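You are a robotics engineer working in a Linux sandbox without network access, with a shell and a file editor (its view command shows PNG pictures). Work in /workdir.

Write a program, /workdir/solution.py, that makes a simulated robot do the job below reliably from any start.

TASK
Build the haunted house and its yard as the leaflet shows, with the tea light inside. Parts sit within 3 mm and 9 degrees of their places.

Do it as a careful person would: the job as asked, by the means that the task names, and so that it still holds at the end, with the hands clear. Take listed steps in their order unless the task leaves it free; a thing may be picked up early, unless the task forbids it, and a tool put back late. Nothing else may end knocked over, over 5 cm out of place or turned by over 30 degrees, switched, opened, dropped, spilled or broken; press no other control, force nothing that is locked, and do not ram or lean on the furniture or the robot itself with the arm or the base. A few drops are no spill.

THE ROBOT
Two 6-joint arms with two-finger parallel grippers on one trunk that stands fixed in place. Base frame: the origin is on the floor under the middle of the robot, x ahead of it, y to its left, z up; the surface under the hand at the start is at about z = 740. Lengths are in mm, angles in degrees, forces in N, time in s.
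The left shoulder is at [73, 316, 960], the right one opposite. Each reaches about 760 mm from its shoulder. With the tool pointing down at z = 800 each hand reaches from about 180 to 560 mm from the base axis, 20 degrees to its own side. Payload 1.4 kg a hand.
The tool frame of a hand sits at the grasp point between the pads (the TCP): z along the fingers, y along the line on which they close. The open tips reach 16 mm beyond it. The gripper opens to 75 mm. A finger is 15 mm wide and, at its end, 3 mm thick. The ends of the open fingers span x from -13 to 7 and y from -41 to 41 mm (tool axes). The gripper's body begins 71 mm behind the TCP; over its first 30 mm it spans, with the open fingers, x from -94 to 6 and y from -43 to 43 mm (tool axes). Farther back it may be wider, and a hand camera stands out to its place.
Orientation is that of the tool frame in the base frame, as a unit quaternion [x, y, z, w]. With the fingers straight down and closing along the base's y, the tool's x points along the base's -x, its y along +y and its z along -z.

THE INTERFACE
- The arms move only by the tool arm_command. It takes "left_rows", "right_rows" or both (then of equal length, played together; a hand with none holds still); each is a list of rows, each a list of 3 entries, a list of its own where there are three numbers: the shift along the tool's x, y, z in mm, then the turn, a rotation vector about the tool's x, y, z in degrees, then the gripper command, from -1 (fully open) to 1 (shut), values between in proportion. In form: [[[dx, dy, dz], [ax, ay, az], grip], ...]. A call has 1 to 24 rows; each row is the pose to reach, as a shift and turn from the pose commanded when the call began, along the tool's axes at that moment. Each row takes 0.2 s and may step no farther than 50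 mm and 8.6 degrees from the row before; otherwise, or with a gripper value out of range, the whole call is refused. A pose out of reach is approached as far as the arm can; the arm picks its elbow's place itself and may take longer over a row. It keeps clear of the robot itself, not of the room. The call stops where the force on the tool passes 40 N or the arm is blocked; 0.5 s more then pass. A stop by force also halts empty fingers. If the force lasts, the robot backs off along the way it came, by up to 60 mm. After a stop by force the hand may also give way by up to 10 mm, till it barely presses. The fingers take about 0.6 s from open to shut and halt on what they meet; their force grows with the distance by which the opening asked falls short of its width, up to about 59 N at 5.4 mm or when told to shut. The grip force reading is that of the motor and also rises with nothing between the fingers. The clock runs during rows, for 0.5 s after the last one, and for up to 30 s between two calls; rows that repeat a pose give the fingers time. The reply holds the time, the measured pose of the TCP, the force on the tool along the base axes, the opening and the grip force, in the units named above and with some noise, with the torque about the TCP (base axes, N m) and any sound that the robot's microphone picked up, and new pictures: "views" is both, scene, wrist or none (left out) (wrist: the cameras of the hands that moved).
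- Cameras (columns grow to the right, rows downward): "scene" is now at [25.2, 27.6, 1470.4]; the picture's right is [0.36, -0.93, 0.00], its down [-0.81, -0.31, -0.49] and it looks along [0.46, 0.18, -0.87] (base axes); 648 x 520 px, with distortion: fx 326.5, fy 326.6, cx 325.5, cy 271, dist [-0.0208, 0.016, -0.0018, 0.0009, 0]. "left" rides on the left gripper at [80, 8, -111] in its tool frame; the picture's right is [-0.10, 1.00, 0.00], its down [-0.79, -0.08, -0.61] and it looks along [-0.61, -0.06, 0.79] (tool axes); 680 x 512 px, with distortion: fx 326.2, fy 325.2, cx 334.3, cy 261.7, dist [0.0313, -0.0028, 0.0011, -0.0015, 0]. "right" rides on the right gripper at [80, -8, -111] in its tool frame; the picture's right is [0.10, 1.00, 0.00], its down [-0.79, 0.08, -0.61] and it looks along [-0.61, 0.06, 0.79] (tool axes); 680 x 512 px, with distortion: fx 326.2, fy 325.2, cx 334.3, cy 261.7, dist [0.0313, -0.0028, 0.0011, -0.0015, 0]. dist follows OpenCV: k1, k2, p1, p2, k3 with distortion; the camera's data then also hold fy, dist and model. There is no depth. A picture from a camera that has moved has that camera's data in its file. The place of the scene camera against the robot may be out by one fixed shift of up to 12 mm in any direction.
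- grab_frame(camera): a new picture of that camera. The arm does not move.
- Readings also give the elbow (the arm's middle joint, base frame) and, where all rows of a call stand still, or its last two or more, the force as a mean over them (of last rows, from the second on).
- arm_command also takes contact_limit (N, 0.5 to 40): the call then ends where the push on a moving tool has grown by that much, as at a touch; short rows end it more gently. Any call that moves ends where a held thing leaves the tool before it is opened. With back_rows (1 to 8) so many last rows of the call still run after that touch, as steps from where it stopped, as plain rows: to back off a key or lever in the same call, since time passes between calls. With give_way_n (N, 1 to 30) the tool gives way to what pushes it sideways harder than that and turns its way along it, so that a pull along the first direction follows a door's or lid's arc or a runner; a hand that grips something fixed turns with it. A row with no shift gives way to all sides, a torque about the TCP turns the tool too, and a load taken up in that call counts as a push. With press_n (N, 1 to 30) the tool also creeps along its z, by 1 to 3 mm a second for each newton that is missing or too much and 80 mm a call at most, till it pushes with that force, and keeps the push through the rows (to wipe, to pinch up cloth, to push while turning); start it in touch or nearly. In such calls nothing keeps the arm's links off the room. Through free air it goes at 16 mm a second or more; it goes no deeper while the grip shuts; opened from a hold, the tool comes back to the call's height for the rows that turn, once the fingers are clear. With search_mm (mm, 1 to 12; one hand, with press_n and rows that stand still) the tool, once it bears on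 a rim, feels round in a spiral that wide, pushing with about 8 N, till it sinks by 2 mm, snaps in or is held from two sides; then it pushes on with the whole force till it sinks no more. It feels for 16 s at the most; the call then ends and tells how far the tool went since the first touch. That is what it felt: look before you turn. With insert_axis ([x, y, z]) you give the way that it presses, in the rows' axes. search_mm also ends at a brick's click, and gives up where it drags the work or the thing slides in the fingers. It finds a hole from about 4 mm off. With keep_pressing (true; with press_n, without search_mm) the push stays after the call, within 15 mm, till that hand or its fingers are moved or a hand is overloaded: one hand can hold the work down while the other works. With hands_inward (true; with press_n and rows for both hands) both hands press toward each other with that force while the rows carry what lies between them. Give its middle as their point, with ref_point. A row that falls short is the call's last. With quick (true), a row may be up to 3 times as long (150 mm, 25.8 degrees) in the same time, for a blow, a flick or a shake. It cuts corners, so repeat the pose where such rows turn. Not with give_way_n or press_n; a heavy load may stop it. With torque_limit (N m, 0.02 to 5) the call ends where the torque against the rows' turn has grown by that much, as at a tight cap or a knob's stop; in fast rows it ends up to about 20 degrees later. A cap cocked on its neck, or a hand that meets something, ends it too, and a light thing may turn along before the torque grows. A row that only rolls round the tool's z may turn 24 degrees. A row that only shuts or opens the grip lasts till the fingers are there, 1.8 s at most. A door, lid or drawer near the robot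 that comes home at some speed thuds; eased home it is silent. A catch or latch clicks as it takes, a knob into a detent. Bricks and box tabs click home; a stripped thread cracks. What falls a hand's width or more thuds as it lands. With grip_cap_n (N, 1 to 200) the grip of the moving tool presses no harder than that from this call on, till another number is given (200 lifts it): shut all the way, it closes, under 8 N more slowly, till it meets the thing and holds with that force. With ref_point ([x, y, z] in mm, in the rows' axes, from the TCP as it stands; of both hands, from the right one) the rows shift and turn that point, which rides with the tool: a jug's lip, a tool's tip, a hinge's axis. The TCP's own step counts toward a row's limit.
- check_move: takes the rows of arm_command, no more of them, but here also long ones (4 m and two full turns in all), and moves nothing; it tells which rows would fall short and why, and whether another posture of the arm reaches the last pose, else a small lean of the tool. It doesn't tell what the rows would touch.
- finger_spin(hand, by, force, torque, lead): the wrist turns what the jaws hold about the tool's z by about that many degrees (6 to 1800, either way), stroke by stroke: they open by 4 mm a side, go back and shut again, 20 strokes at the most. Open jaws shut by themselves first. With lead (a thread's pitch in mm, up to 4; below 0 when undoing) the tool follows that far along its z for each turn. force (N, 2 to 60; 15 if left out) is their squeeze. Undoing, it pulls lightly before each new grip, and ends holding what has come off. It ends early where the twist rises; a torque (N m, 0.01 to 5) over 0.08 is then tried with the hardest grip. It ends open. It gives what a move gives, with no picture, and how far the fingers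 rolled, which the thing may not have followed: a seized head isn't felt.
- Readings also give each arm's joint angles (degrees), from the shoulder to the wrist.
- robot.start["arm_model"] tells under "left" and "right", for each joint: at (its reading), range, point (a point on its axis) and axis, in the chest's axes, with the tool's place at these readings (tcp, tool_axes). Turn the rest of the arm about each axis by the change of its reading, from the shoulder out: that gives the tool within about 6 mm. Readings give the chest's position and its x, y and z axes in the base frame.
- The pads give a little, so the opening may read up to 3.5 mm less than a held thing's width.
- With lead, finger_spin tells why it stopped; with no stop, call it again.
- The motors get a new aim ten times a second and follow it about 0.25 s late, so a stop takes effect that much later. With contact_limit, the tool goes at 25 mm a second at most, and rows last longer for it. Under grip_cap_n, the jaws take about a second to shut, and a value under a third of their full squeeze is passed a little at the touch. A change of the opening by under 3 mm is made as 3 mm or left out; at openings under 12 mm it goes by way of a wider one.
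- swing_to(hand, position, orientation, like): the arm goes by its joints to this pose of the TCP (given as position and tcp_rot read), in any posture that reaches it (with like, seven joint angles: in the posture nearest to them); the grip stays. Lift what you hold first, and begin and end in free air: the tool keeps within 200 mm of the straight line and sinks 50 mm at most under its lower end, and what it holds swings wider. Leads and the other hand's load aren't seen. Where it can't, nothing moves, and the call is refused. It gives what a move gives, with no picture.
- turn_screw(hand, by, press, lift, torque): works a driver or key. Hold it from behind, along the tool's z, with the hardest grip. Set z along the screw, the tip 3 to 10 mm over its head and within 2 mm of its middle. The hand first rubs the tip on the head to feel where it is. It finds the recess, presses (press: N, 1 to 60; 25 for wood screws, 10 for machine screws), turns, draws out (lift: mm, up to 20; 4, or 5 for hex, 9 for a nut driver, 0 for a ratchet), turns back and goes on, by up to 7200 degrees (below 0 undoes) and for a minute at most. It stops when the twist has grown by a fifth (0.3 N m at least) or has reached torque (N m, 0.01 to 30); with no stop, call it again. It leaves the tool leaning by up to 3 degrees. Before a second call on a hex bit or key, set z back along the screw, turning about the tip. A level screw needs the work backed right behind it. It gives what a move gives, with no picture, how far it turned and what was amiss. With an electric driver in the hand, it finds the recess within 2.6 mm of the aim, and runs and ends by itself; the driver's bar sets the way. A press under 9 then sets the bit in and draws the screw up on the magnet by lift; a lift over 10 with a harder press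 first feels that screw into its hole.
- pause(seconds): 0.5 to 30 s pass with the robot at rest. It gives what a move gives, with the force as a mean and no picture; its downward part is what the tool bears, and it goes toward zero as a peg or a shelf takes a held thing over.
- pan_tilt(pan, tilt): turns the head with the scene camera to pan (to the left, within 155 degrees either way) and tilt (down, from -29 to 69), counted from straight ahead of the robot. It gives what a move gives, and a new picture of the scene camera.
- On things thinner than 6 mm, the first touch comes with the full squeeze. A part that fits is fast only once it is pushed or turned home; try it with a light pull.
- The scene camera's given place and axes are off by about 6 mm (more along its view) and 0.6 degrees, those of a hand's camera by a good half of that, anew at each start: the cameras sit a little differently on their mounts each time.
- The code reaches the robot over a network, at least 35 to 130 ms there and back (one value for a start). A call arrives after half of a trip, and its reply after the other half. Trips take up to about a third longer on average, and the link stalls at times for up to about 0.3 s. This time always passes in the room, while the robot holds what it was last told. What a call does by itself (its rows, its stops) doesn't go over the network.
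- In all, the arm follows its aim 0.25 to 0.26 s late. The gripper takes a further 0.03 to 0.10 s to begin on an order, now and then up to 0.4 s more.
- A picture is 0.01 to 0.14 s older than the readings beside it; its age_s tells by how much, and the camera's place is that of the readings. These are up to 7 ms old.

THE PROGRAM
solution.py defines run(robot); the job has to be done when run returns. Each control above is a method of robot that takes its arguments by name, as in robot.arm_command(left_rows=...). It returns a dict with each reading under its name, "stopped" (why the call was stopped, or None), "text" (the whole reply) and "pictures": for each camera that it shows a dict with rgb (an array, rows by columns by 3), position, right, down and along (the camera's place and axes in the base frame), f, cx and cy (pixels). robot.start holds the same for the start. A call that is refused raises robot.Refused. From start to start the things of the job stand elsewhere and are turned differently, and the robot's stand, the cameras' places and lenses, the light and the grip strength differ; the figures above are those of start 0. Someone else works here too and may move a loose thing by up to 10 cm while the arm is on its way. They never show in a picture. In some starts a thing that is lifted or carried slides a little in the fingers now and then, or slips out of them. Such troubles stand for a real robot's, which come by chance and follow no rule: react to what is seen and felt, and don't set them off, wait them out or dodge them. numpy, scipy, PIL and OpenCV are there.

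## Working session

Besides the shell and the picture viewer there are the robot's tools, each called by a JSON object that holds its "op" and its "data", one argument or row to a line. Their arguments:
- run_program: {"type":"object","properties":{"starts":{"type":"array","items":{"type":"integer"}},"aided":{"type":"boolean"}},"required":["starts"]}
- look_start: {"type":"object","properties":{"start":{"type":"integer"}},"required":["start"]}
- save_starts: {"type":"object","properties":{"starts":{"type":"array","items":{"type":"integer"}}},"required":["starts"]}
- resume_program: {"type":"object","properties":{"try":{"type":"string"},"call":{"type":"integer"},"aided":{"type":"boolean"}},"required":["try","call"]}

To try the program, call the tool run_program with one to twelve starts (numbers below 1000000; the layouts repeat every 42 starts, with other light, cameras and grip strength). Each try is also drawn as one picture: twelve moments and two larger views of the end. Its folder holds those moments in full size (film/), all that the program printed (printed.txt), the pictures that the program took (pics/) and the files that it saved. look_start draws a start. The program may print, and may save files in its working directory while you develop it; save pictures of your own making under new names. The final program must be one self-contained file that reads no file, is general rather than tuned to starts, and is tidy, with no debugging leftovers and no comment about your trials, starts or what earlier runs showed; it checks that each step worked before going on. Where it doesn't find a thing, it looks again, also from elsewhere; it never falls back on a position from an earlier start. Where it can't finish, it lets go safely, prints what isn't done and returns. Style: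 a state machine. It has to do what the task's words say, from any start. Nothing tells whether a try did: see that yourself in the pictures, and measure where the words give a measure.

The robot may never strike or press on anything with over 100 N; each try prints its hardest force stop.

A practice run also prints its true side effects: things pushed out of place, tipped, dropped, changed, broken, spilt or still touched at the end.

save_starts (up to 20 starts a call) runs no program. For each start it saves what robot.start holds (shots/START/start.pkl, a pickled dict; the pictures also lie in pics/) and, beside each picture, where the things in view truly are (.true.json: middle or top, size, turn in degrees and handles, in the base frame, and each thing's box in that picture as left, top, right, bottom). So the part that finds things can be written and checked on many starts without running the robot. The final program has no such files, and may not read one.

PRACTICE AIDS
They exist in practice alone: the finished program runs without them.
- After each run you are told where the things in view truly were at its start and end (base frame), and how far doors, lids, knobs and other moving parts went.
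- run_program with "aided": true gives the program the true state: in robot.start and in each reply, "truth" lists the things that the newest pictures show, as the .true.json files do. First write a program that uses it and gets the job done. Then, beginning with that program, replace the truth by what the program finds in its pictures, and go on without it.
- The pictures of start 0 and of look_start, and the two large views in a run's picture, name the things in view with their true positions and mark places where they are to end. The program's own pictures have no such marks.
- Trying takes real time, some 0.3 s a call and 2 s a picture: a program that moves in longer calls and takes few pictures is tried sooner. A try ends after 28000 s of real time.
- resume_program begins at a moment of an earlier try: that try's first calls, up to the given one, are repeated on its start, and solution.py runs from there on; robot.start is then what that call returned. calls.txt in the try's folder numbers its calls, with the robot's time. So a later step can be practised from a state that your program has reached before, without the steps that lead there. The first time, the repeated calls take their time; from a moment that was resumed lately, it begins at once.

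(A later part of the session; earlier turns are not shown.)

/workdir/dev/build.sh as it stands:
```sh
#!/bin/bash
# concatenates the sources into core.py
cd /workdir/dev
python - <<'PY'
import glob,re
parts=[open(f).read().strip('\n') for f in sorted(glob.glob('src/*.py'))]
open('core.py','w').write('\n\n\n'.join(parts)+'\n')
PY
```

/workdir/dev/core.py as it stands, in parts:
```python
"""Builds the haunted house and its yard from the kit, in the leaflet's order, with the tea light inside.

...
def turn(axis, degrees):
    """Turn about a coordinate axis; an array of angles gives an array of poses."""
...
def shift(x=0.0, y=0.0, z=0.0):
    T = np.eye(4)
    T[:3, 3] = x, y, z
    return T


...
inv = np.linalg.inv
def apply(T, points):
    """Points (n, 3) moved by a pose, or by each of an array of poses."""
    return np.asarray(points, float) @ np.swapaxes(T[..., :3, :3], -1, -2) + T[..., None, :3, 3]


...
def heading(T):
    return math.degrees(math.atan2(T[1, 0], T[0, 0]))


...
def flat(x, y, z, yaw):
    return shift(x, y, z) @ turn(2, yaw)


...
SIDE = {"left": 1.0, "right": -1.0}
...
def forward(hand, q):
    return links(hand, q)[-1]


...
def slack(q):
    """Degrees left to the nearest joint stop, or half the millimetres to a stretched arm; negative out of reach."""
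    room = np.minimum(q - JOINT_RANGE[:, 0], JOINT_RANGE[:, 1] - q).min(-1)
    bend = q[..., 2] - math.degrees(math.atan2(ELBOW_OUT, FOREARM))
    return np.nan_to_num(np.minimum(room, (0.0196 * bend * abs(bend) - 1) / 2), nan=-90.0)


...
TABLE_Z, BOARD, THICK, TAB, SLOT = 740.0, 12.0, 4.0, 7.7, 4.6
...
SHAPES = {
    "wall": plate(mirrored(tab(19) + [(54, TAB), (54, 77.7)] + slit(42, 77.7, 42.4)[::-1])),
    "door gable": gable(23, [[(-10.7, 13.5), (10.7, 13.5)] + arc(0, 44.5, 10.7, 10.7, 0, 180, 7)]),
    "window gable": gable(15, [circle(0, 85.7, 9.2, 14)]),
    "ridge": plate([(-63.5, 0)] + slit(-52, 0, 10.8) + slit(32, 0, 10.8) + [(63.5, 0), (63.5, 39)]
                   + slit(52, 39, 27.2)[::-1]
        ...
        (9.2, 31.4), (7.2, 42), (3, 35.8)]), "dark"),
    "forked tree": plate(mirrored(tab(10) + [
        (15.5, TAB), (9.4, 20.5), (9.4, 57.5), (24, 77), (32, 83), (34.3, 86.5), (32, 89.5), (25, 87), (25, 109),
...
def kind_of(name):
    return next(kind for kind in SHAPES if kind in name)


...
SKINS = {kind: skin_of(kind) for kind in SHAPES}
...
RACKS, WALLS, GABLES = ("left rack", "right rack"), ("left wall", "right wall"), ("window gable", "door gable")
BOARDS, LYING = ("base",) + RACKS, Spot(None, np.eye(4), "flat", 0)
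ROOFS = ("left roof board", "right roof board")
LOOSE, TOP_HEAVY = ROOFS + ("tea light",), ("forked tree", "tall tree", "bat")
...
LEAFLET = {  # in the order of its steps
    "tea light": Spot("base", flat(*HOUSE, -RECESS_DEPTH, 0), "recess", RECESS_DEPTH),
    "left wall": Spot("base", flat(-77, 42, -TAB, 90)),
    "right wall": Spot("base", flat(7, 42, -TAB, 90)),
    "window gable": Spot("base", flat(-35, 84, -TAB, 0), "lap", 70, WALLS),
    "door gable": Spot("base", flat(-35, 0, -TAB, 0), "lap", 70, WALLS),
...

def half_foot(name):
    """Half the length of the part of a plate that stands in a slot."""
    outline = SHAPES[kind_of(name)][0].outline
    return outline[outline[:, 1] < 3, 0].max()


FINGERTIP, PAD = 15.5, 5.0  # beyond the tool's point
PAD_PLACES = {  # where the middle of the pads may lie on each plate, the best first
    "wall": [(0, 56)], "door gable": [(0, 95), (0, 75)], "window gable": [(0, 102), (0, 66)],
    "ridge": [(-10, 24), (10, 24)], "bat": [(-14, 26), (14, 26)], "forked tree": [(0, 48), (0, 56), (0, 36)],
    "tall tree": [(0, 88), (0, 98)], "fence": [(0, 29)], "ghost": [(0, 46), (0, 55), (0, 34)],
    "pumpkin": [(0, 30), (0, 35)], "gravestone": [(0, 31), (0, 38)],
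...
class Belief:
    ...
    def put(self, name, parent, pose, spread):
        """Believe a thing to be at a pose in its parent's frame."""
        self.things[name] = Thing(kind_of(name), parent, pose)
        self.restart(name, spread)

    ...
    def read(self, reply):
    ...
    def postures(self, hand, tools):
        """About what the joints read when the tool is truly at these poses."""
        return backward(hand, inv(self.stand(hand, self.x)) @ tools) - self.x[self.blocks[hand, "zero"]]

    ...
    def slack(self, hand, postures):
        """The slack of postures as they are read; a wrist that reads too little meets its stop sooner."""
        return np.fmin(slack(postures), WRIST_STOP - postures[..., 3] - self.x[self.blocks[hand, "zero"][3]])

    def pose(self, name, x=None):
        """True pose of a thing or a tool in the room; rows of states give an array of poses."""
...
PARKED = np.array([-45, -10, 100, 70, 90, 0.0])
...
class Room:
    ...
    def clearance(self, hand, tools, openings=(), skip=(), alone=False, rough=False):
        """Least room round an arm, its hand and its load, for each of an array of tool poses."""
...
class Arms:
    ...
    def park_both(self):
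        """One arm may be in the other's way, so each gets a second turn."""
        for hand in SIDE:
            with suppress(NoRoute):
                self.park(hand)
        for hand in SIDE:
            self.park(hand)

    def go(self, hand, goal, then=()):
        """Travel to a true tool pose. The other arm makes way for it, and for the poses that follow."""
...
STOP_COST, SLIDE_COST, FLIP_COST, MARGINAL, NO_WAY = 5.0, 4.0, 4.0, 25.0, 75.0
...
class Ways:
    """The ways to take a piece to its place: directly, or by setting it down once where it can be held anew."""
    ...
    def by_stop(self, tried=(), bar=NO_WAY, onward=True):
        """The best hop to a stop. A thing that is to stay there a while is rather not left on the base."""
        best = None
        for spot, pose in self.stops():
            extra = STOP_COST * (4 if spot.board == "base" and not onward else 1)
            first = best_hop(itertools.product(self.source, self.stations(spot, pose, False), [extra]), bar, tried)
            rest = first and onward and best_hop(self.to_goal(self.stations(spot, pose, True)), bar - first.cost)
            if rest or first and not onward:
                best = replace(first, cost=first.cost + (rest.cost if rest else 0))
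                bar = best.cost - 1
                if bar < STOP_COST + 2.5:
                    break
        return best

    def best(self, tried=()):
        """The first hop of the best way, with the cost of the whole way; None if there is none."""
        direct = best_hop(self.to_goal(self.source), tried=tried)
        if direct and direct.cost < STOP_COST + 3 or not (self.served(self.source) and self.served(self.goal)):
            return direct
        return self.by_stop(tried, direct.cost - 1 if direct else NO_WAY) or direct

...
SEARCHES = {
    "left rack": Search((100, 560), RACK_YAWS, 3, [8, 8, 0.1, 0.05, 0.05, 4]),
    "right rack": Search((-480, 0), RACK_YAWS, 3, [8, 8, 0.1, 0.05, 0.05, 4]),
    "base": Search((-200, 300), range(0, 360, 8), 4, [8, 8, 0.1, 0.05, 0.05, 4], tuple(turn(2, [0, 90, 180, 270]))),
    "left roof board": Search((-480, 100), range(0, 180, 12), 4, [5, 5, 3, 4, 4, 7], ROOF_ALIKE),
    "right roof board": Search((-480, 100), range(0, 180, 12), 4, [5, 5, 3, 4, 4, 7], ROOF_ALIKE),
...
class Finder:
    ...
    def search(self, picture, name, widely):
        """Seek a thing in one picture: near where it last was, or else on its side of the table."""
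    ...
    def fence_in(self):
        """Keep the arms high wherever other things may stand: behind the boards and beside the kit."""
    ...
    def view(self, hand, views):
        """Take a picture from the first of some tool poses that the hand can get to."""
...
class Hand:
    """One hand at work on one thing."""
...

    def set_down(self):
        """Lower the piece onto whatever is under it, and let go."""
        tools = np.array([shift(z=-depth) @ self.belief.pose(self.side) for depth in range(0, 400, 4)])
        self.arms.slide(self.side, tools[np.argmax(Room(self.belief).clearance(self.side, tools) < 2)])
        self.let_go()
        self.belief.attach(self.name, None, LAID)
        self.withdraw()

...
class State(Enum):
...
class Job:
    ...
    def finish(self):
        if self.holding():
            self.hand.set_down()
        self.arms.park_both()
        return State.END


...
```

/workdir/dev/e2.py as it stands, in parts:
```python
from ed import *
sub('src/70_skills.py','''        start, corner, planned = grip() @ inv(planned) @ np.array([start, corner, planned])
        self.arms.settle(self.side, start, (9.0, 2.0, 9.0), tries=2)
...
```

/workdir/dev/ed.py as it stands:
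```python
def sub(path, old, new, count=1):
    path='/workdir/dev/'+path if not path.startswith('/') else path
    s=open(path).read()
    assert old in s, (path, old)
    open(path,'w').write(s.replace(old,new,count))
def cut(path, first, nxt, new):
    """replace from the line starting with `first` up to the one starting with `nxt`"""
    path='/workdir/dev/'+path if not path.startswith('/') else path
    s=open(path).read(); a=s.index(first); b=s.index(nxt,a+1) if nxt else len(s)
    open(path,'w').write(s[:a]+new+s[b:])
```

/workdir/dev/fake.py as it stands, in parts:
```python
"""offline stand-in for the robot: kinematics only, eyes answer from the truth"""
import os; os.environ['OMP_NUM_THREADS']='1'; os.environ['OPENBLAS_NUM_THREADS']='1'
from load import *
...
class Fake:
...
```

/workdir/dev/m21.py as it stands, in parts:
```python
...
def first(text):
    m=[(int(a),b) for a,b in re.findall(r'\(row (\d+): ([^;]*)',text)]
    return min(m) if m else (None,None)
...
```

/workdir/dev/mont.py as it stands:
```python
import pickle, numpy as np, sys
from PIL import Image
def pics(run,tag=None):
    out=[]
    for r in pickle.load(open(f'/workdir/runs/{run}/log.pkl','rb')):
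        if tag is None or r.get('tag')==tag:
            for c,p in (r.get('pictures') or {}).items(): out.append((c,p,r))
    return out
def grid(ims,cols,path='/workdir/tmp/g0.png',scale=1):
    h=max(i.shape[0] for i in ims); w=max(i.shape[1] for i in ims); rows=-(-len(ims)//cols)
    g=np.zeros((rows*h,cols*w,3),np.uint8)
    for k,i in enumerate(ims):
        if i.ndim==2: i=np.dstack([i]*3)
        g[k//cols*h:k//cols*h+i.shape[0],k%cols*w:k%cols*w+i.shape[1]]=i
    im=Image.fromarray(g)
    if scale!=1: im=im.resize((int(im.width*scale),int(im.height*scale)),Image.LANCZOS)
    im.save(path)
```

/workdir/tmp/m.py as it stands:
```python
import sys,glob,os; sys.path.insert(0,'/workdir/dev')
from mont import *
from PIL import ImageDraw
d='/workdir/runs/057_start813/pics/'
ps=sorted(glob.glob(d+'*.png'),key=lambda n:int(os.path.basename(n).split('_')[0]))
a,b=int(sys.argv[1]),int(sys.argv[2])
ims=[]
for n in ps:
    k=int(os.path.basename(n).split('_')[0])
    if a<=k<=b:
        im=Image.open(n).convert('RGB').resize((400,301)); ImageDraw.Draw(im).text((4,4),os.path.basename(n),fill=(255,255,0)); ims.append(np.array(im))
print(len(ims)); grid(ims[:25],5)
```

View /workdir/tmp/g0.png

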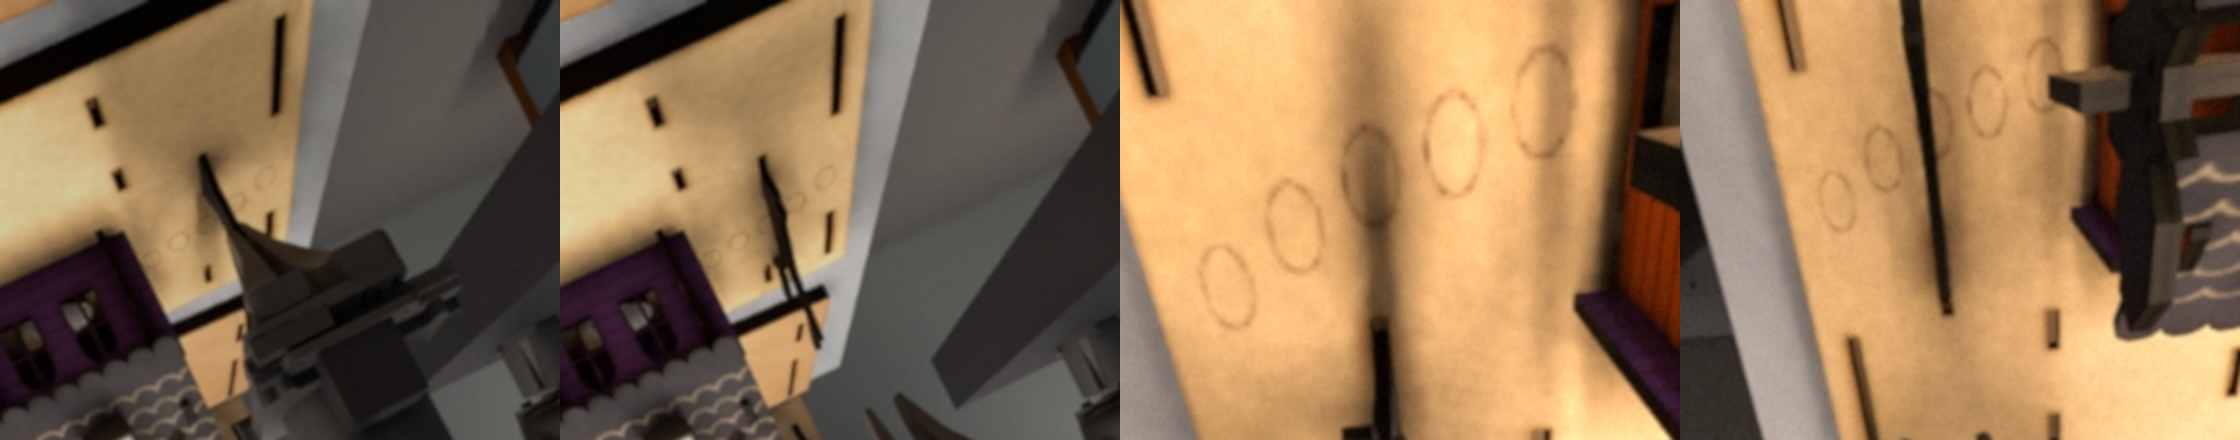

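```bash
cd /workdir/dev; cp -r src src_bak_057; grep -n "STOP_COST *=\|STOP_COST,\|NO_WAY *=\|NO_WAY," core.py | head -3; cat > /workdir/tmp/e.py <<'E'
from ed import sub
sub('src/60_planning.py','''            extra = STOP_COST * (4 if spot.board == "base" and not onward else 1)
''','''            extra = STOP_COST * (4 if spot.board == "base" and not onward or may_topple(self.name, spot) else 1)
''')
sub('src/28_kit.py','''    return outline[outline[:, 1] < 3, 0].max()
''','''    return outline[outline[:, 1] < 3, 0].max()


def may_topple(name, spot):
    """Whether a plate that is tall for its foot has room to fall over along a slot of the base."""
    too_long = any(spot is place and half_foot(owner) > half_foot(name) + 3 for owner, place in LEAFLET.items() if name in TOP_HEAVY)
    return too_long and half_foot(name) < 0.1 * SKINS[kind_of(name)][:, 2].max()
''')
E
PYTHONPATH=. python /workdir/tmp/e.py; ./build.sh
cat > t_topple.py <<'E'
import os; os.environ['OMP_NUM_THREADS']=os.environ['OPENBLAS_NUM_THREADS']='1'
from fake import *
import core
def test(k):
    R=Fake(k,0); J=R.job=Job(R); B=J.belief; W=R.W
    for key in B.blocks:
        if isinstance(key,tuple): B.x[B.blocks[key]]=W.x[W.blocks[key]]
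    for n in SEARCHES: B.put(n,None,W.pose(n),[1]*6)
    for h in SIDE: B.arms[h].joints=PARKED; B.arms[h].reading=forward(h,PARKED)
    J.finder.fence_in()
    for n,sp in LEAFLET.items():
        if n=='forked tree': break
        J.spots[n]=sp; B.put(n,'base',sp.place,[1]*6)
    out=[]; real=core.may_topple
    for f in (lambda *a:False, real):
        core.may_topple=f; t=time.time()
        h=core.Ways(Room(B),J.spots,'forked tree').best()
        out.append('none' if h is None else '%s>%s %.1f (%.0fs)'%(h.start.hand[0],next((o for o,s in LEAFLET.items() if s is h.end.spot),'rack'),h.cost,time.time()-t))
    b=B.pose('base'); print(k,b[:2,3].round(),round(heading(b)),*out,flush=True)
for a in sys.argv[1:]: test(int(a))
E
(timeout 70 python t_topple.py 15 1 4 6 7 12 13 26 27 > ../tmp/t1.txt 2>&1 & timeout 70 python t_topple.py 17 9 20 30 33 35 38 40 41 > ../tmp/t2.txt 2>&1; wait); cat ../tmp/t1.txt ../tmp/t2.txt
```

```text
1481:STOP_COST, SLIDE_COST, FLIP_COST, MARGINAL, NO_WAY = 5.0, 4.0, 4.0, 25.0, 75.0
1575:def best_hop(pairs, bar=NO_WAY, tried=()):
1627:    def by_stop(self, tried=(), bar=NO_WAY, onward=True):
15 [389.  52.] -88 l>pumpkin 7.1 (1s) l>right fence 20.2 (2s)
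1 [390.  17.] -93 l>pumpkin 6.4 (1s) l>right fence 20.2 (2s)
4 [425.  60.] -90 l>right fence 5.2 (1s) l>right fence 20.2 (2s)
6 [425.  60.] -90 l>right fence 5.2 (0s) l>right fence 20.2 (2s)
7 [406. -34.] -88 l>left fence 5.2 (0s) l>left fence 20.2 (1s)
12 [392.  64.] -95 l>right fence 5.2 (1s) l>right fence 20.2 (2s)
13 [383.  63.] -87 l>forked tree 4.4 (0s) l>forked tree 4.4 (0s)
26 [425. -40.] -90 l>left fence 5.2 (0s) l>left fence 20.2 (1s)
27 [394.  65.] -90 l>right fence 5.2 (0s) l>right fence 20.2 (2s)
17 [447.  68.] -87 l>right fence 5.4 (0s) l>right fence 20.4 (1s)
9 [478.   8.] -89 l>right fence 5.5 (0s) l>right fence 20.5 (1s)
20 [498.   3.] -88 l>left fence 5.8 (0s) l>left fence 20.8 (1s)
30 [470. 119.] -89 l>right fence 6.0 (1s) l>right fence 21.0 (2s)
33 [488.   5.] -91 l>right fence 5.5 (0s) l>right fence 20.5 (1s)
35 [410.  11.] -81 l>pumpkin 5.5 (0s) l>pumpkin 20.5 (1s)
38 [508.  -2.] -89 l>left fence 5.8 (0s) l>left fence 20.8 (1s)
40 [443.  22.] -91 l>right fence 5.2 (0s) l>right fence 20.2 (2s)
41 [525. 110.] -90 none none
```

```bash
cd /workdir; tail -32 runs/057_start813/calls.txt | awk '{print $1,$2,substr($4,1,4)}' | tr '\n' ';'; ls runs/057_start813/pics/*.png | xargs -n1 basename | sort -n | tail -12 | tr '\n' ' '; python tmp/m.py 1010 1200; sed -n '/^class Arms/,/^class NoWay/p' solution.py
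```

```text
978 1319.5 grab;979 1320.9 arm_;980 1321.9 arm_;981 1322.8 arm_;982 1323.8 arm_;983 1325.9 arm_;984 1326.0 grab;985 1326.1 grab;986 1327.7 arm_;987 1328.7 arm_;988 1329.6 arm_;989 1330.6 arm_;990 1332.7 arm_;991 1332.8 grab;992 1332.9 grab;993 1334.5 arm_;994 1335.6 arm_;995 1336.6 arm_;996 1337.6 arm_;997 1339.8 arm_;998 1339.8 grab;999 1339.9 grab;1000 1341.3 arm_;1001 1342.5 arm_;1002 1346.1 arm_;1003 1352.7 arm_;1004 1356.9 arm_;1005 1359.9 arm_;1006 1360.9 arm_;1007 1362.0 arm_;1008 1364.1 arm_;1009 1365.7 arm_;1023_left.png 1024_right.png 1026_left.png 1027_right.png 1033_left.png 1034_right.png 1040_left.png 1041_right.png 1047_left.png 1048_right.png 1054_left.png 1055_right.png 16
class Arms:
    def __init__(self, robot, belief, rng):
        self.robot, self.belief, self.rng = robot, belief, rng
        belief.read(robot.start)
        self.aims = {hand: arm.reading for hand, arm in belief.arms.items()}
        self.grips, self.adrift = dict.fromkeys(SIDE, -1.0), dict.fromkeys(SIDE, False)

    def play(self, hand, aims, **options):
        """Lead a hand through poses given as the arm reads them."""
        aims = [pose for A, B in zip([self.aims[hand], *aims], aims) for pose in between(A, B)]
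        for first in range(0, len(aims), 24):
            some = aims[first:first + 24]
            steps = untwist(inv(self.aims[hand]) @ np.array(some))
            rows = [[step[:3].tolist(), step[3:].tolist(), self.grips[hand]] for step in steps]
            reply = self.robot.arm_command(**{hand + "_rows": rows}, **options)
            self.belief.read(reply)
            short = next((reply[key] for key in reply if "reach" in key), None)
            self.aims[hand] = some[-1]
            self.adrift[hand] |= self.belief.arms[hand].joints[2] < LEAST_ELBOW + 4  # it may have fallen short unnoticed
            if short or reply["stopped"]:
                self.anchor(hand)
            if short:
                raise NoRoute(f"the {hand} arm fell short: {short}")
            if reply["stopped"]:
                raise Trouble(f"the {hand} arm stopped: {reply['stopped']}")

    def anchor(self, hand):
        """A call that ends early leaves the commanded pose unknown: command the pose at which the arm stands."""
        joints = np.clip(self.belief.arms[hand].joints, JOINT_RANGE[:, 0] + 1, JOINT_RANGE[:, 1] - 1)
        aim = self.aims[hand] = forward(hand, joints)
        self.adrift[hand] = True
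        with suppress(self.robot.Refused):
            reply = self.robot.swing_to(hand=hand, position=aim[:3, 3].tolist(), like=np.insert(joints, 2, 0).tolist(),
                                        orientation=Rotation.from_matrix(aim[:3, :3]).as_quat().tolist())
            self.belief.read(reply)
            self.adrift[hand] = bool(reply["stopped"])

    def set_opening(self, hand, opening):
        """The jaws go to this opening with the hand's next move."""
        self.grips[hand] = 1 - 2 * opening / FULL_OPENING

    def jaws(self, hand, opening, **options):
        self.set_opening(hand, opening)
        self.play(hand, [self.aims[hand]] * 2, **options)

    def posture_for(self, hand, goal):
        """The posture for a true tool pose, or for one a little short of it where the arm is at its limits."""
        for short in range(10):
            posture = self.belief.posture(hand, drawn_in(hand, goal, short))
            if posture[2] > LEAST_ELBOW and (self.belief.slack(hand, posture) if short < 4 else slack(posture)) > -1:
                return posture
        raise NoRoute(f"a pose is out of the {hand} arm's reach")

    def travel(self, hand, posture, insist=False, step=45.0):
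        """Go to a posture round all obstacles; if it insists, also by a narrow way."""
        room = Room(self.belief)
        room.openings[hand] = max(room.openings[hand], (1 - self.grips[hand]) * FULL_OPENING / 2)
        route = room.route(hand, posture, self.rng) or insist and room.route(hand, posture, self.rng, 4.0)
        if not route:
            raise NoRoute(f"no free way for the {hand} arm")
        aims, last = [], posture_of(hand, self.aims[hand])
        for q in route:
            fine = forward(hand, last + np.linspace(0, 1, 41)[:, None] * (q - last))
            distances, angles = gap(fine[:-1], fine[1:])
            along = np.r_[0, np.cumsum(np.maximum(distances / step, angles / 7.5))]
            parts = np.interp(np.linspace(0, along[-1], math.ceil(along[-1]) + 2)[1:], along, np.linspace(0, 1, 41))
            aims += list(forward(hand, last + parts[:, None] * (q - last)))
            aims.append(aims[-1])
            last = q
        self.play(hand, aims)
        if self.adrift[hand] and posture[2] > EASY_ELBOW:
            self.anchor(hand)

    def park(self, hand, posture=PARKED):
        if abs(self.belief.arms[hand].joints - posture).max() > 3:
            self.travel(hand, posture, posture is PARKED)

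    def park_both(self):
        """One arm may be in the other's way, so each gets a second turn."""
        for hand in SIDE:
            with suppress(NoRoute):
                self.park(hand)
        for hand in SIDE:
            self.park(hand)

    def go(self, hand, goal, then=()):
        """Travel to a true tool pose. The other arm makes way for it, and for the poses that follow."""
        posture, other = self.posture_for(hand, goal), OTHER[hand]
        for aside in (self.belief.arms[other].joints, HOME, PARKED):
            room = Room(self.belief).suppose(other, self.belief.tools(other, aside))
            if aside is PARKED or room.from_other_arm(hand, np.array([goal, *then])).min() > 22:
                try:
                    self.park(other, aside)
                    return self.travel(hand, posture, aside is PARKED)
                except NoRoute:
                    if aside is PARKED:
                        raise

    def slide(self, hand, *goals, step=15.0):
        """Go straight to each of some true tool poses."""
        aims, last = [], posture_of(hand, self.belief.arms[hand].reading)
        for goal in goals:
            wanted = self.posture_for(hand, goal)
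            start, end = forward(hand, np.array([last, wanted]) + lead(wanted - last))
            aims += [start] + between(start, end, step, 3.0)
            last = wanted
        self.play(hand, aims)

    def settle(self, hand, goal, tolerance, frame=np.eye(4), tries=4):
        """Correct the tool's pose until a frame that rides on it is where it should be."""
        for _ in range(tries):
            if (abs(untwist(inv(goal @ frame) @ self.belief.pose(hand) @ frame)[:3]) < tolerance).all():
                return
            self.slide(hand, goal)

    def bearing(self, hand, goal, force, point, way=(0, 0, 0)):
        """The command under which the tool, at a true pose and about to move a short way, exerts a force at a point."""
        wanted = self.posture_for(hand, goal)
        moved = apply(forward(hand, wanted + np.vstack([np.zeros(6), 0.01 * np.eye(6)])), apply(inv(goal), [point]))[:, 0]
        torques = (moved[1:] - moved[0]) @ force / math.radians(0.01)
        return forward(hand, wanted + lead(self.posture_for(hand, shift(*way) @ goal) - wanted) + torques / STIFFNESS)

    def relax(self, hand):
        """Stop pushing, and stay where the arm is."""
        self.play(hand, ramp(self.aims[hand], self.belief.arms[hand].reading, 2))


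# --------------------------------------------------------------------------
# Planning: which hand takes a piece, how, and whether it is set down on the way
# --------------------------------------------------------------------------

BACK_OFF, HOVER = 32.0, 13.0  # from a grasp along the fingers; over a joint
TAKING_GAP, LEAVING_GAP = 17.0, 9.5  # how much wider than the piece the jaws open
STOP_COST, SLIDE_COST, FLIP_COST, MARGINAL, NO_WAY = 5.0, 4.0, 4.0, 25.0, 75.0
RACK_SHIFTS = [(x, y) for x in (-39, -22, 22, 39) for y in (-15, 0, 15)] + [(-32, 28), (-32, -28)]  # it stays near its place
LATER = 0.93  # what a step's cost counts for, against the step before it
OUTLIERS = block((-94, 6), (-46, 46), (-66,)) + block((95,), (-22, 22), (-105,)) + block((-80, -8), (-36, 36), (-170,))
LAY_BYS = [Spot(board, flat(x, y, 0, yaw), "flat", 0) for board, places in (
    ("base", [(55, -62, 90), (0, -62, 90), (-55, -62, 90), (72, -50, 0), (72, 45, 0)]),
    ("right rack", [(x, y, yaw) for y, yaw in ((-62, 0), (-45, 90)) for x in (-75, -38, 0, 38, 75)])) for x, y, yaw in places]


class NoWay(Trouble):
```

View /workdir/tmp/g0.png

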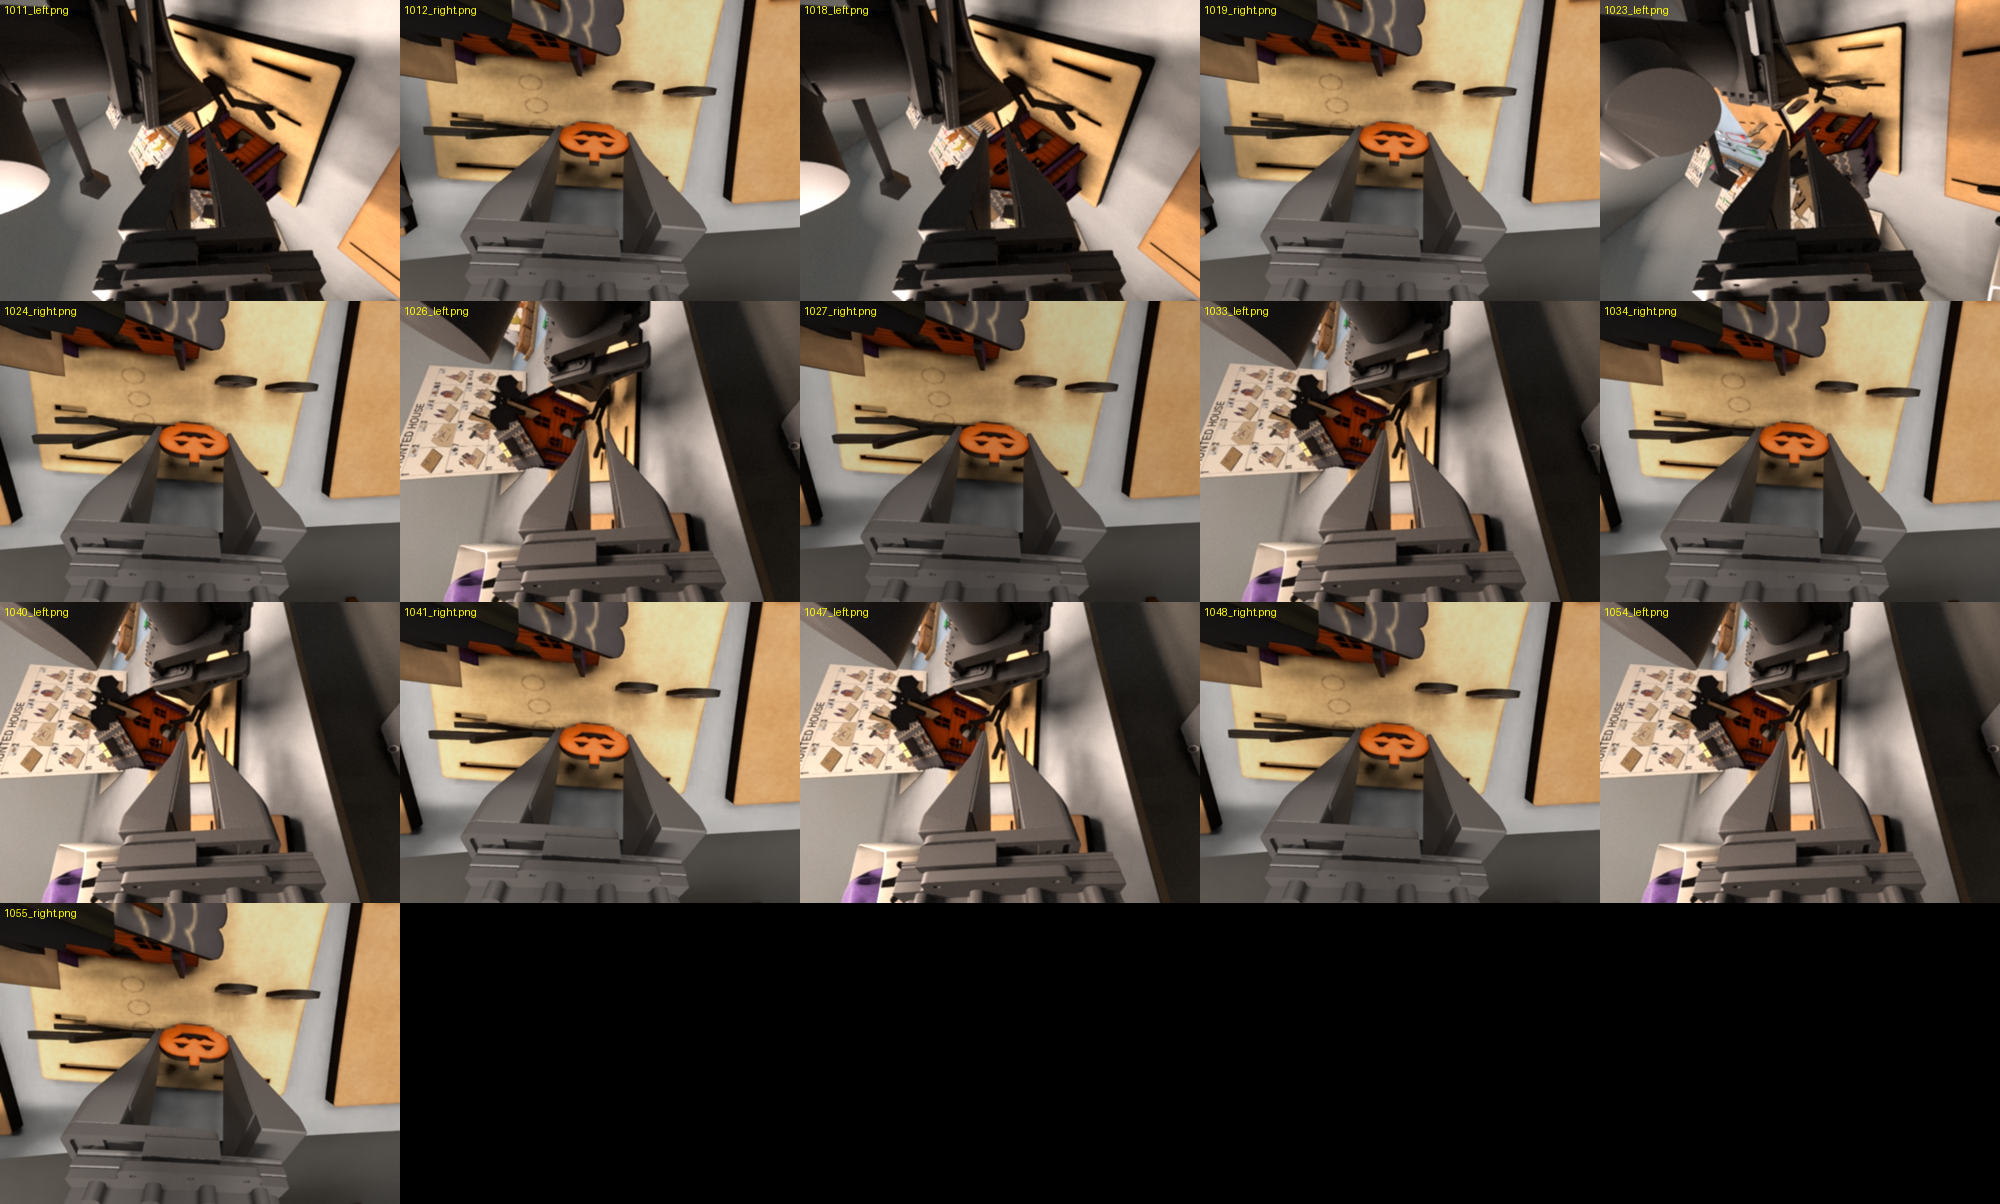

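```bash
cd /workdir; grep -n "TAB *=\|TAB,.*=\|BOARD,.*=" dev/core.py | head -3; cat dev/lg | head -20; ls runs/051_start793 | grep -v ck_ ; grep -n "def drive" -A45 dev/harness.py | cut -c1-190 | head -90
```

```text
186:TABLE_Z, BOARD, THICK, TAB, SLOT = 740.0, 12.0, 4.0, 7.7, 4.6
367:SHAPES["rack"] = [Prism(oblong(0, 0, 260, 290), -BOARD, 0, step=6)]
#!/usr/bin/env python3
"""lg RUN [a b] [-f fits] [-m moves] [-t truth] [-c cands] [-g regex]"""
import sys,re,glob
A=sys.argv[1:]; g=None
if '-g' in A: i=A.index('-g'); g=A[i+1]; del A[i:i+2]
fl=''.join(a[1:] for a in A if a[0]=='-'); A=[a for a in A if a[0]!='-']
run=sorted(glob.glob(f'/workdir/runs/{A[0]}'))[-1]; a,b=(int(A[1]),int(A[2])) if len(A)>2 else (0,99999)
for l in open(run+'/log.txt'):
    m=re.match(r' *([\d.]+) #(\d+)( +)(.*)',l)
    if not m: print(l.rstrip()); continue
    t,n,ind,s=m.groups(); n=int(n)
    if not a<=n<=b: continue
    if g: 
        if not re.search(g,s): continue
    elif s.startswith('('):
        if 'c' not in fl: continue
    elif s.startswith('TRUTH'):
        if 't' not in fl: continue
    elif re.match(r'. .*: (ok|NO) ',s):
        if 'f' not in fl and ': NO' not in s or 'fingers: ok' in s: continue
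calls.pkl
calls.txt
film
film.png
fit_0003.pkl
fit_0005.pkl
fit_0007.pkl
fit_0009.pkl
fit_0011.pkl
fit_0014.pkl
fit_0016.pkl
fit_0018.pkl
fit_0020.pkl
fit_0022.pkl
fit_0024.pkl
fit_0026.pkl
fit_0028.pkl
fit_0030.pkl
fit_0037.pkl
fit_0041.pkl
fit_0043.pkl
fit_0048.pkl
fit_0049.pkl
fit_0053.pkl
fit_0054.pkl
fit_0056.pkl
fit_0057.pkl
fit_0061.pkl
fit_0064.pkl
fit_0066.pkl
fit_0072.pkl
fit_0073.pkl
fit_0076.pkl
fit_0077.pkl
fit_0079.pkl
fit_0080.pkl
fit_0082.pkl
fit_0083.pkl
fit_0087.pkl
fit_0090.pkl
fit_0092.pkl
fit_0098.pkl
fit_0099.pkl
fit_0102.pkl
fit_0103.pkl
fit_0105.pkl
fit_0106.pkl
fit_0108.pkl
fit_0109.pkl
fit_0113.pkl
fit_0116.pkl
fit_0118.pkl
fit_0126.pkl
fit_0127.pkl
fit_0140.pkl
fit_0141.pkl
fit_0145.pkl
fit_0148.pkl
fit_0150.pkl
fit_0159.pkl
fit_0160.pkl
fit_0172.pkl
fit_0173.pkl
fit_0176.pkl
fit_0177.pkl
fit_0180.pkl
fit_0181.pkl
fit_0183.pkl
fit_0184.pkl
fit_0188.pkl
fit_0191.pkl
fit_0193.pkl
fit_0200.pkl
fit_0201.pkl
fit_0206.pkl
fit_0207.pkl
fit_0211.pkl
fit_0215.pkl
fit_0217.pkl
fit_0224.pkl
fit_0225.pkl
fit_0230.pkl
fit_0231.pkl
fit_0234.pkl
fit_0235.pkl
fit_0238.pkl
fit_0239.pkl
fit_0243.pkl
fit_0244.pkl
fit_0249.pkl
fit_0251.pkl
fit_0260.pkl
fit_0261.pkl
fit_0264.pkl
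fit_0265.pkl
fit_0268.pkl
fit_0269.pkl
fit_0273.pkl
fit_0275.pkl
fit_0277.pkl
fit_0282.pkl
fit_0283.pkl
fit_0288.pkl
fit_0289.pkl
fit_0293.pkl
fit_0296.pkl
fit_0298.pkl
fit_0308.pkl
fit_0309.pkl
fit_0313.pkl
fit_0314.pkl
fit_0316.pkl
fit_0317.pkl
fit_0319.pkl
fit_0320.pkl
fit_0324.pkl
fit_0326.pkl
fit_0328.pkl
fit_0335.pkl
fit_0336.pkl
fit_0343.pkl
fit_0344.pkl
fit_0346.pkl
fit_0347.pkl
fit_0355.pkl
fit_0356.pkl
fit_0360.pkl
fit_0362.pkl
fit_0364.pkl
fit_0372.pkl
fit_0373.pkl
fit_0379.pkl
fit_0380.pkl
fit_0382.pkl
fit_0383.pkl
fit_0385.pkl
fit_0386.pkl
fit_0390.pkl
fit_0392.pkl
fit_0394.pkl
fit_0400.pkl
fit_0401.pkl
fit_0404.pkl
fit_0405.pkl
fit_0407.pkl
fit_0408.pkl
fit_0410.pkl
fit_0411.pkl
fit_0415.pkl
fit_0417.pkl
fit_0419.pkl
fit_0428.pkl
fit_0429.pkl
fit_0434.pkl
fit_0435.pkl
fit_0437.pkl
fit_0438.pkl
fit_0442.pkl
fit_0446.pkl
fit_0448.pkl
fit_0453.pkl
fit_0454.pkl
fit_0457.pkl
fit_0458.pkl
fit_0460.pkl
fit_0461.pkl
fit_0465.pkl
fit_0466.pkl
fit_0470.pkl
fit_0472.pkl
fit_0477.pkl
fit_0478.pkl
fit_0484.pkl
fit_0485.pkl
fit_0487.pkl
fit_0488.pkl
fit_0490.pkl
fit_0491.pkl
fit_0495.pkl
fit_0499.pkl
fit_0501.pkl
fit_0506.pkl
fit_0507.pkl
fit_0511.pkl
fit_0512.pkl
fit_0514.pkl
fit_0515.pkl
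fit_0517.pkl
fit_0518.pkl
fit_0522.pkl
fit_0526.pkl
fit_0528.pkl
fit_0534.pkl
fit_0535.pkl
fit_0538.pkl
fit_0539.pkl
fit_0541.pkl
fit_0542.pkl
fit_0544.pkl
fit_0545.pkl
fit_0549.pkl
fit_0552.pkl
fit_0554.pkl
fit_0564.pkl
fit_0565.pkl
fit_0568.pkl
fit_0569.pkl
fit_0574.pkl
fit_0575.pkl
fit_0579.pkl
fit_0580.pkl
fit_0582.pkl
fit_0583.pkl
fit_0585.pkl
fit_0586.pkl
fit_0590.pkl
fit_0592.pkl
fit_0594.pkl
log.txt
pics
printed.txt
solution.py
88:def drive(robot,prepare=None,limit=1e9,resume=None):
89-    R=Counted(robot); state=State.SURVEY
90-    if resume: J,state,R.n=restore(resume,R); J.belief.read(robot.start)
91-    else: J=Job(R)
92-    JOB[0]=J
93-    if prepare: state=prepare(J) or state
94-    try:
95-        while state is not State.END:
96-            if state in (State.PLAN,State.ARRANGE,State.CARRY,State.INSPECT): save((J,state,R.n),f'ck_{R.n:04d}.pkl')
97-            if NOW[0]>limit and state in (State.PLAN,State.RECOVER,State.ARRANGE): state=State.FINISH
98-            STATE[0]=state; log(state.name,J.current(),f'cpu {time.process_time():.0f}'); new=J.step(state)
99-            if state in (State.PLAN,State.ARRANGE) and new is State.PICK:
100-                h=J.hop; log('  hop',h.start.name,h.start.hand,f'grasp {h.index} cost {h.cost:.1f}','to place' if h.end.spot is LEAFLET[h.start.name] else f'to stop {h.end.spot.board} {r
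101-            if state in (State.SURVEY,State.EXAMINE,State.ARRANGE) and J.planner.lying():
102-                for n in SEARCHES: T=J.belief.pose(n); log('  at',n,r1(T[:3,3]),f'yaw {heading(T):.1f} tilt {tilt_of(T):.1f}')
103-            state=new
104-        J.report()
105-    except Exception:
106-        log(traceback.format_exc()); print(traceback.format_exc()[-600:])
107-    pickle.dump(R.log,open('calls.pkl','wb'))
108-    log('end rss',resource.getrusage(resource.RUSAGE_SELF).ru_maxrss//1024,'cpu',time.process_time())
```

```bash
cd /workdir; python - <<'E'
import glob,re,collections
c=collections.defaultdict(list)
for f in sorted(glob.glob('runs/0[3-5]*/log.txt')):
    L=open(f).read().split('\n')
    for i,l in enumerate(L):
        m=re.search(r'hop (forked tree|tall tree|bat) .*to stop (\w+ ?\w*) ?(\[.*?\]|\(.*?\)|.*)',l)
        if m:
            nxt=[x for x in L[i+1:i+900] if re.search(r'RECOVER| hop ',x)][:2]
            bad=any('RECOVER' in x for x in nxt)
            c[m.group(1),m.group(2).strip(),m.group(3)[:22]].append((f[5:17],bad))
for k,v in sorted(c.items()): print(k,len(v),[a for a,b in v if b])
E
```

```text
('forked tree', 'base', '[-70.0 -96.0]') 6 []
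('forked tree', 'base', '[-85.0 -52.0]') 1 []
('forked tree', 'base', '[22.0 -58.0]') 11 []
('forked tree', 'base', '[70.0 -96.0]') 48 []
```

```bash
cd /workdir/dev; rm -r src; cp -r src_bak_057 src; cat > /workdir/tmp/e.py <<'E'
from ed import sub
sub('src/60_planning.py','''            extra = STOP_COST * (4 if spot.board == "base" and not onward else 1)
''','''            extra = STOP_COST * (4 if spot.board == "base" and not onward or may_topple(self.name, spot) else 1)
''')
sub('src/28_kit.py','''def half_foot(name):
    """Half the length of the part of a plate that stands in a slot."""
    outline = SHAPES[kind_of(name)][0].outline
    return outline[outline[:, 1] < 3, 0].max()
''','''def half_foot(name, height=3.0):
    """Half the length of the part of a plate that stands in a slot, up to some height."""
    outline = SHAPES[kind_of(name)][0].outline
    return outline[outline[:, 1] < height, 0].max()


def may_topple(name, spot):
    """Whether a top-heavy plate could sink into a slot of the base with one shoulder, and catch on its end with the other."""
    return name in TOP_HEAVY and any(
        spot is place and abs(half_foot(owner) - half_foot(name, TAB + 1)) < 2.5 for owner, place in LEAFLET.items())
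''')
sub('src/70_skills.py','''    def set_down(self):
        """Lower the piece onto whatever is under it, and let go."""
''','''    def over_a_rack(self):
        """Tool poses in reach that hold the piece over a rack, those with the most room under them first."""
        room = Room(self.belief)
        tools = np.array([room.poses[rack] @ flat(x, y, 0, yaw) @ turn(0, 180) for rack in RACKS
                          for x in (-60, 0, 60) for y in (-70, -20, 30) for yaw in range(0, 360, 30)])
        for height in (20, 170):
            tools = tools[self.belief.slack(self.side, self.belief.postures(self.side, shift(z=height) @ tools)) > 5]
        free = [room.clearance(self.side, np.array([shift(z=height) @ tool for height in (170, 120, 70, 40)]),
                               alone=True, rough=True).sum() for tool in tools[:40]]
        return shift(z=170) @ tools[np.argsort(free)[::-1]]

    def set_down(self):
        """Lower the piece onto a rack, and let go."""
        self.finder.view(self.side, self.over_a_rack())
''')
E
PYTHONPATH=. python /workdir/tmp/e.py; ./build.sh; sed -n '/^class Room/,/def from_other_arm/p' core.py | sed -n '55,90p'
cat > t_down.py <<'E'
import os; os.environ['OMP_NUM_THREADS']=os.environ['OPENBLAS_NUM_THREADS']='1'
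from fake import *
import core
def test(k,name):
    R=Fake(k,0); J=R.job=Job(R); B=J.belief; W=R.W
    for key in B.blocks:
        if isinstance(key,tuple): B.x[B.blocks[key]]=W.x[W.blocks[key]]
    for n in SEARCHES: B.put(n,None,W.pose(n),[1]*6)
    J.finder.fence_in(); J.arms.park_both()
    for n,sp in LEAFLET.items():
        if n==name: break
        J.spots[n]=sp; B.put(n,'base',sp.place,[1]*6)
    h=core.Ways(Room(B),J.spots,name).best()
    if h is None: return print(k,name,'no hop')
    g=h.start.grasps[h.index]; H=J.hand=Hand(J.finder,h.start.hand,name,g); B.put(name,H.side,inv(g.pose),[1]*6)
    J.finder.eyes.take=lambda c:1; t=time.time(); n=len(H.over_a_rack())
    try: J.finish(); msg=''
    except Trouble as e: msg=str(e)
    P=B.pose(name); pts=apply(P,SKINS[kind_of(name)])
    print(k,name,H.side,n,'low z %.0f'%pts[:,2].min(),[apply(inv(B.pose(r)),[pts.mean(0)])[0,:2].round().tolist() for r in RACKS],B.things[name].parent,msg,'%.0fs'%(time.time()-t),flush=True)
for a in sys.argv[1:]:
    for name in ('pumpkin','door gable','left roof board','tea light'): test(int(a),name)
E
(timeout 60 python t_topple.py 15 1 35 4 7 21 22 39 > ../tmp/t1.txt 2>&1 & timeout 60 python t_down.py 15 7 20 2 > ../tmp/t2.txt 2>&1; wait); cat ../tmp/t1.txt; tail -20 ../tmp/t2.txt
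```

```text
    def pinches(self, hand, name, pose):
        """Whether both pads of a hand would touch a thing at this pose."""
        room, others = self.with_poses({name: pose}), [other for other in self.poses if other != name]
        return all(room.distances(apply(self.tools[hand], block((-5, 0, 5), (side * self.openings[hand] / 2,), (0, 6, 12))),
                                  others).min() < 2.5 for side in (-1, 1))

    def skin(self, hand, openings=()):
        """Points on a hand and its load, in the tool's frame. If no openings are given, the jaws may close on the way."""
        return np.concatenate([hand_skin(hand, *map(round, openings or np.arange(self.openings[hand], -2, -27)))] + [
            apply(inv(self.tools[hand]) @ self.poses[name], SKINS[kind_of(name)]) for name in self.loads[hand]])

    def balls(self, hand, tools):
        return arm_balls(links(hand, np.nan_to_num(self.belief.postures(hand, tools))))

    def clearance(self, hand, tools, openings=(), skip=(), alone=False, rough=False):
        """Least room round an arm, its hand and its load, for each of an array of tool poses."""
        skin = self.skin(hand, openings)
        skip = [*skip, *self.loads[hand], *(self.loads[OTHER[hand]] if alone else ())]
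        points = apply(tools, skin[::3] if rough else skin)
        least = self.distances(points.reshape(-1, 3), skip).reshape(points.shape[:2]).min(1)
        few = points[:, ::1 if rough else 3]
        balls = self.balls(hand, tools)
        boxes = [(np.eye(4), box) for box in ROBOT_BOXES] + self.keep_out
        for frame, box in boxes:
            least = np.minimum(least, box_distance(apply(inv(frame), few), box).min(1))
        for frame, box in boxes + [(frame, prism.box) for _, prism, frame in self.solids(skip)]:
            least = np.minimum(least, (box_distance(apply(inv(frame), balls[:, 2:]), box) - ARM_RADII[2:]).min(1))
        own = norm(few[:, :, None] - balls[:, None, :10]) - ARM_RADII[:10] + 10
        least = np.minimum(least, own.min((1, 2)))
        return least if alone else np.minimum(least, self._from_other_arm(hand, few, balls))

    def from_other_arm(self, hand, tools):
15 [389.  52.] -88 l>pumpkin 7.1 (1s) l>right fence 5.2 (1s)
1 [390.  17.] -93 l>pumpkin 6.4 (1s) l>right fence 5.2 (1s)
35 [410.  11.] -81 l>pumpkin 5.5 (0s) l>left fence 5.2 (0s)
4 [425.  60.] -90 l>right fence 5.2 (0s) l>right fence 5.2 (0s)
7 [406. -34.] -88 l>left fence 5.2 (0s) l>left fence 5.2 (0s)
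21 [455. 167.] -89 l>right fence 7.7 (1s) l>right fence 7.7 (1s)
22 [535. 162.] -92 none none
39 [458.  12.] -89 l>right fence 5.2 (0s) l>right fence 5.2 (0s)
    J.finder.fence_in(); J.arms.park_both()
                         ~~~~~~~~~~~~~~~~^^
  File "/workdir/dev/core.py", line 1435, in park_both
    self.park(hand)
    ~~~~~~~~~^^^^^^
  File "/workdir/dev/core.py", line 1429, in park
    self.travel(hand, posture, posture is PARKED)
    ~~~~~~~~~~~^^^^^^^^^^^^^^^^^^^^^^^^^^^^^^^^^^
  File "/workdir/dev/fake.py", line 112, in travel
    try: return _travel(self,*a,**k)
                ~~~~~~~^^^^^^^^^^^^^
  File "/workdir/dev/core.py", line 1423, in travel
    self.play(hand, aims)
    ~~~~~~~~~^^^^^^^^^^^^
  File "/workdir/dev/core.py", line 1368, in play
    reply = self.robot.arm_command(**{hand + "_rows": rows}, **options)
  File "/workdir/dev/fake.py", line 31, in arm_command
    state=s.job.state.name; tools=[]
          ^^^^^^^^^^^
AttributeError: 'Job' object has no attribute 'state'
```

```bash
cd /workdir/dev; cat > /workdir/tmp/e.py <<'E'
from ed import sub
sub('src/70_skills.py','''        for height in (20, 170):
            tools = tools[self.belief.slack(self.side, self.belief.postures(self.side, shift(z=height) @ tools)) > 5]
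        free = [room.clearance(self.side, np.array([shift(z=height) @ tool for height in (170, 120, 70, 40)]),
                               alone=True, rough=True).sum() for tool in tools[:40]]
        return shift(z=170) @ tools[np.argsort(free)[::-1]]
''','''        way_down = np.array([shift(z=height) for height in (170, 120, 70, 30)])
        spare = [self.belief.slack(self.side, self.belief.postures(self.side, level @ tools)) for level in way_down]
        tools = tools[np.min(spare, 0) > 5][::3]
        free = [room.clearance(self.side, way_down @ tool, alone=True, rough=True).sum() for tool in tools]
        return way_down[0] @ tools[np.argsort(free)[::-1]]
''')
sub('t_down.py',"J.finder.fence_in(); J.arms","J.state=State.FINISH; J.finder.fence_in(); J.arms")
E
PYTHONPATH=. python /workdir/tmp/e.py; ./build.sh; (timeout 80 python t_down.py 15 7 3 > ../tmp/t1.txt 2>&1 & timeout 80 python t_down.py 20 2 25 > ../tmp/t2.txt 2>&1; wait); tail -20 ../tmp/t1.txt ../tmp/t2.txt 2>/dev/null || (cat ../tmp/t1.txt ../tmp/t2.txt)
```

```text
15 pumpkin right 24 low z 751 [[626.0, 61.0], [62.0, 29.0]] None  1s
15 door gable left 24 low z 753 [[58.0, -69.0], [-512.0, -72.0]] None  1s
15 left roof board left 24 low z 750 [[-4.0, -68.0], [-574.0, -68.0]] None  1s
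15 tea light right 24 low z 751 [[631.0, -38.0], [61.0, -70.0]] None  1s
7 pumpkin right 25 low z 753 [[616.0, 4.0], [61.0, 28.0]] None  1s
7 door gable left 25 low z 751 [[51.0, -69.0], [-505.0, -34.0]] None  1s
7 left roof board right 25 low z 751 [[613.0, -103.0], [57.0, -79.0]] None  1s
7 tea light right 25 low z 755 [[617.0, -46.0], [61.0, -22.0]] None  1s
3 pumpkin right 14 low z 753 [[620.0, -33.0], [62.0, -20.0]] None  1s
3 door gable left 19 low z 753 [[-70.0, -72.0], [-629.0, -32.0]] None  1s
3 left roof board right 14 low z 750 [[627.0, -75.0], [67.0, -61.0]] None  1s
3 tea light right 14 low z 763 [[622.0, -83.0], [62.0, -70.0]] None  1s
20 pumpkin right 24 low z 753 [[600.0, 32.0], [62.0, 34.0]] None  1s
20 door gable left 24 low z 753 [[80.0, -69.0], [-456.0, -81.0]] None  1s
20 left roof board left 24 low z 754 [[-62.0, -81.0], [-597.0, -97.0]] None  1s
20 tea light right 24 low z 751 [[597.0, -72.0], [61.0, -70.0]] None  1s
2 pumpkin right 22 low z 751 [[615.0, 28.0], [62.0, 30.0]] None  1s
2 door gable left 24 low z 752 [[-61.0, -73.0], [-619.0, -24.0]] None  1s
2 left roof board left 24 low z 751 [[-69.0, -73.0], [-628.0, -23.0]] None  1s
2 tea light right 22 low z 751 [[621.0, -71.0], [61.0, -69.0]] None  1s
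25 pumpkin right 24 low z 753 [[611.0, 12.0], [62.0, 28.0]] None  1s
25 door gable left 24 low z 751 [[67.0, -69.0], [-477.0, -84.0]] None  1s
25 left roof board right 24 low z 751 [[597.0, -90.0], [53.0, -75.0]] None  1s
25 tea light right 24 low z 753 [[485.0, -78.0], [-58.0, -69.0]] None  1s
```

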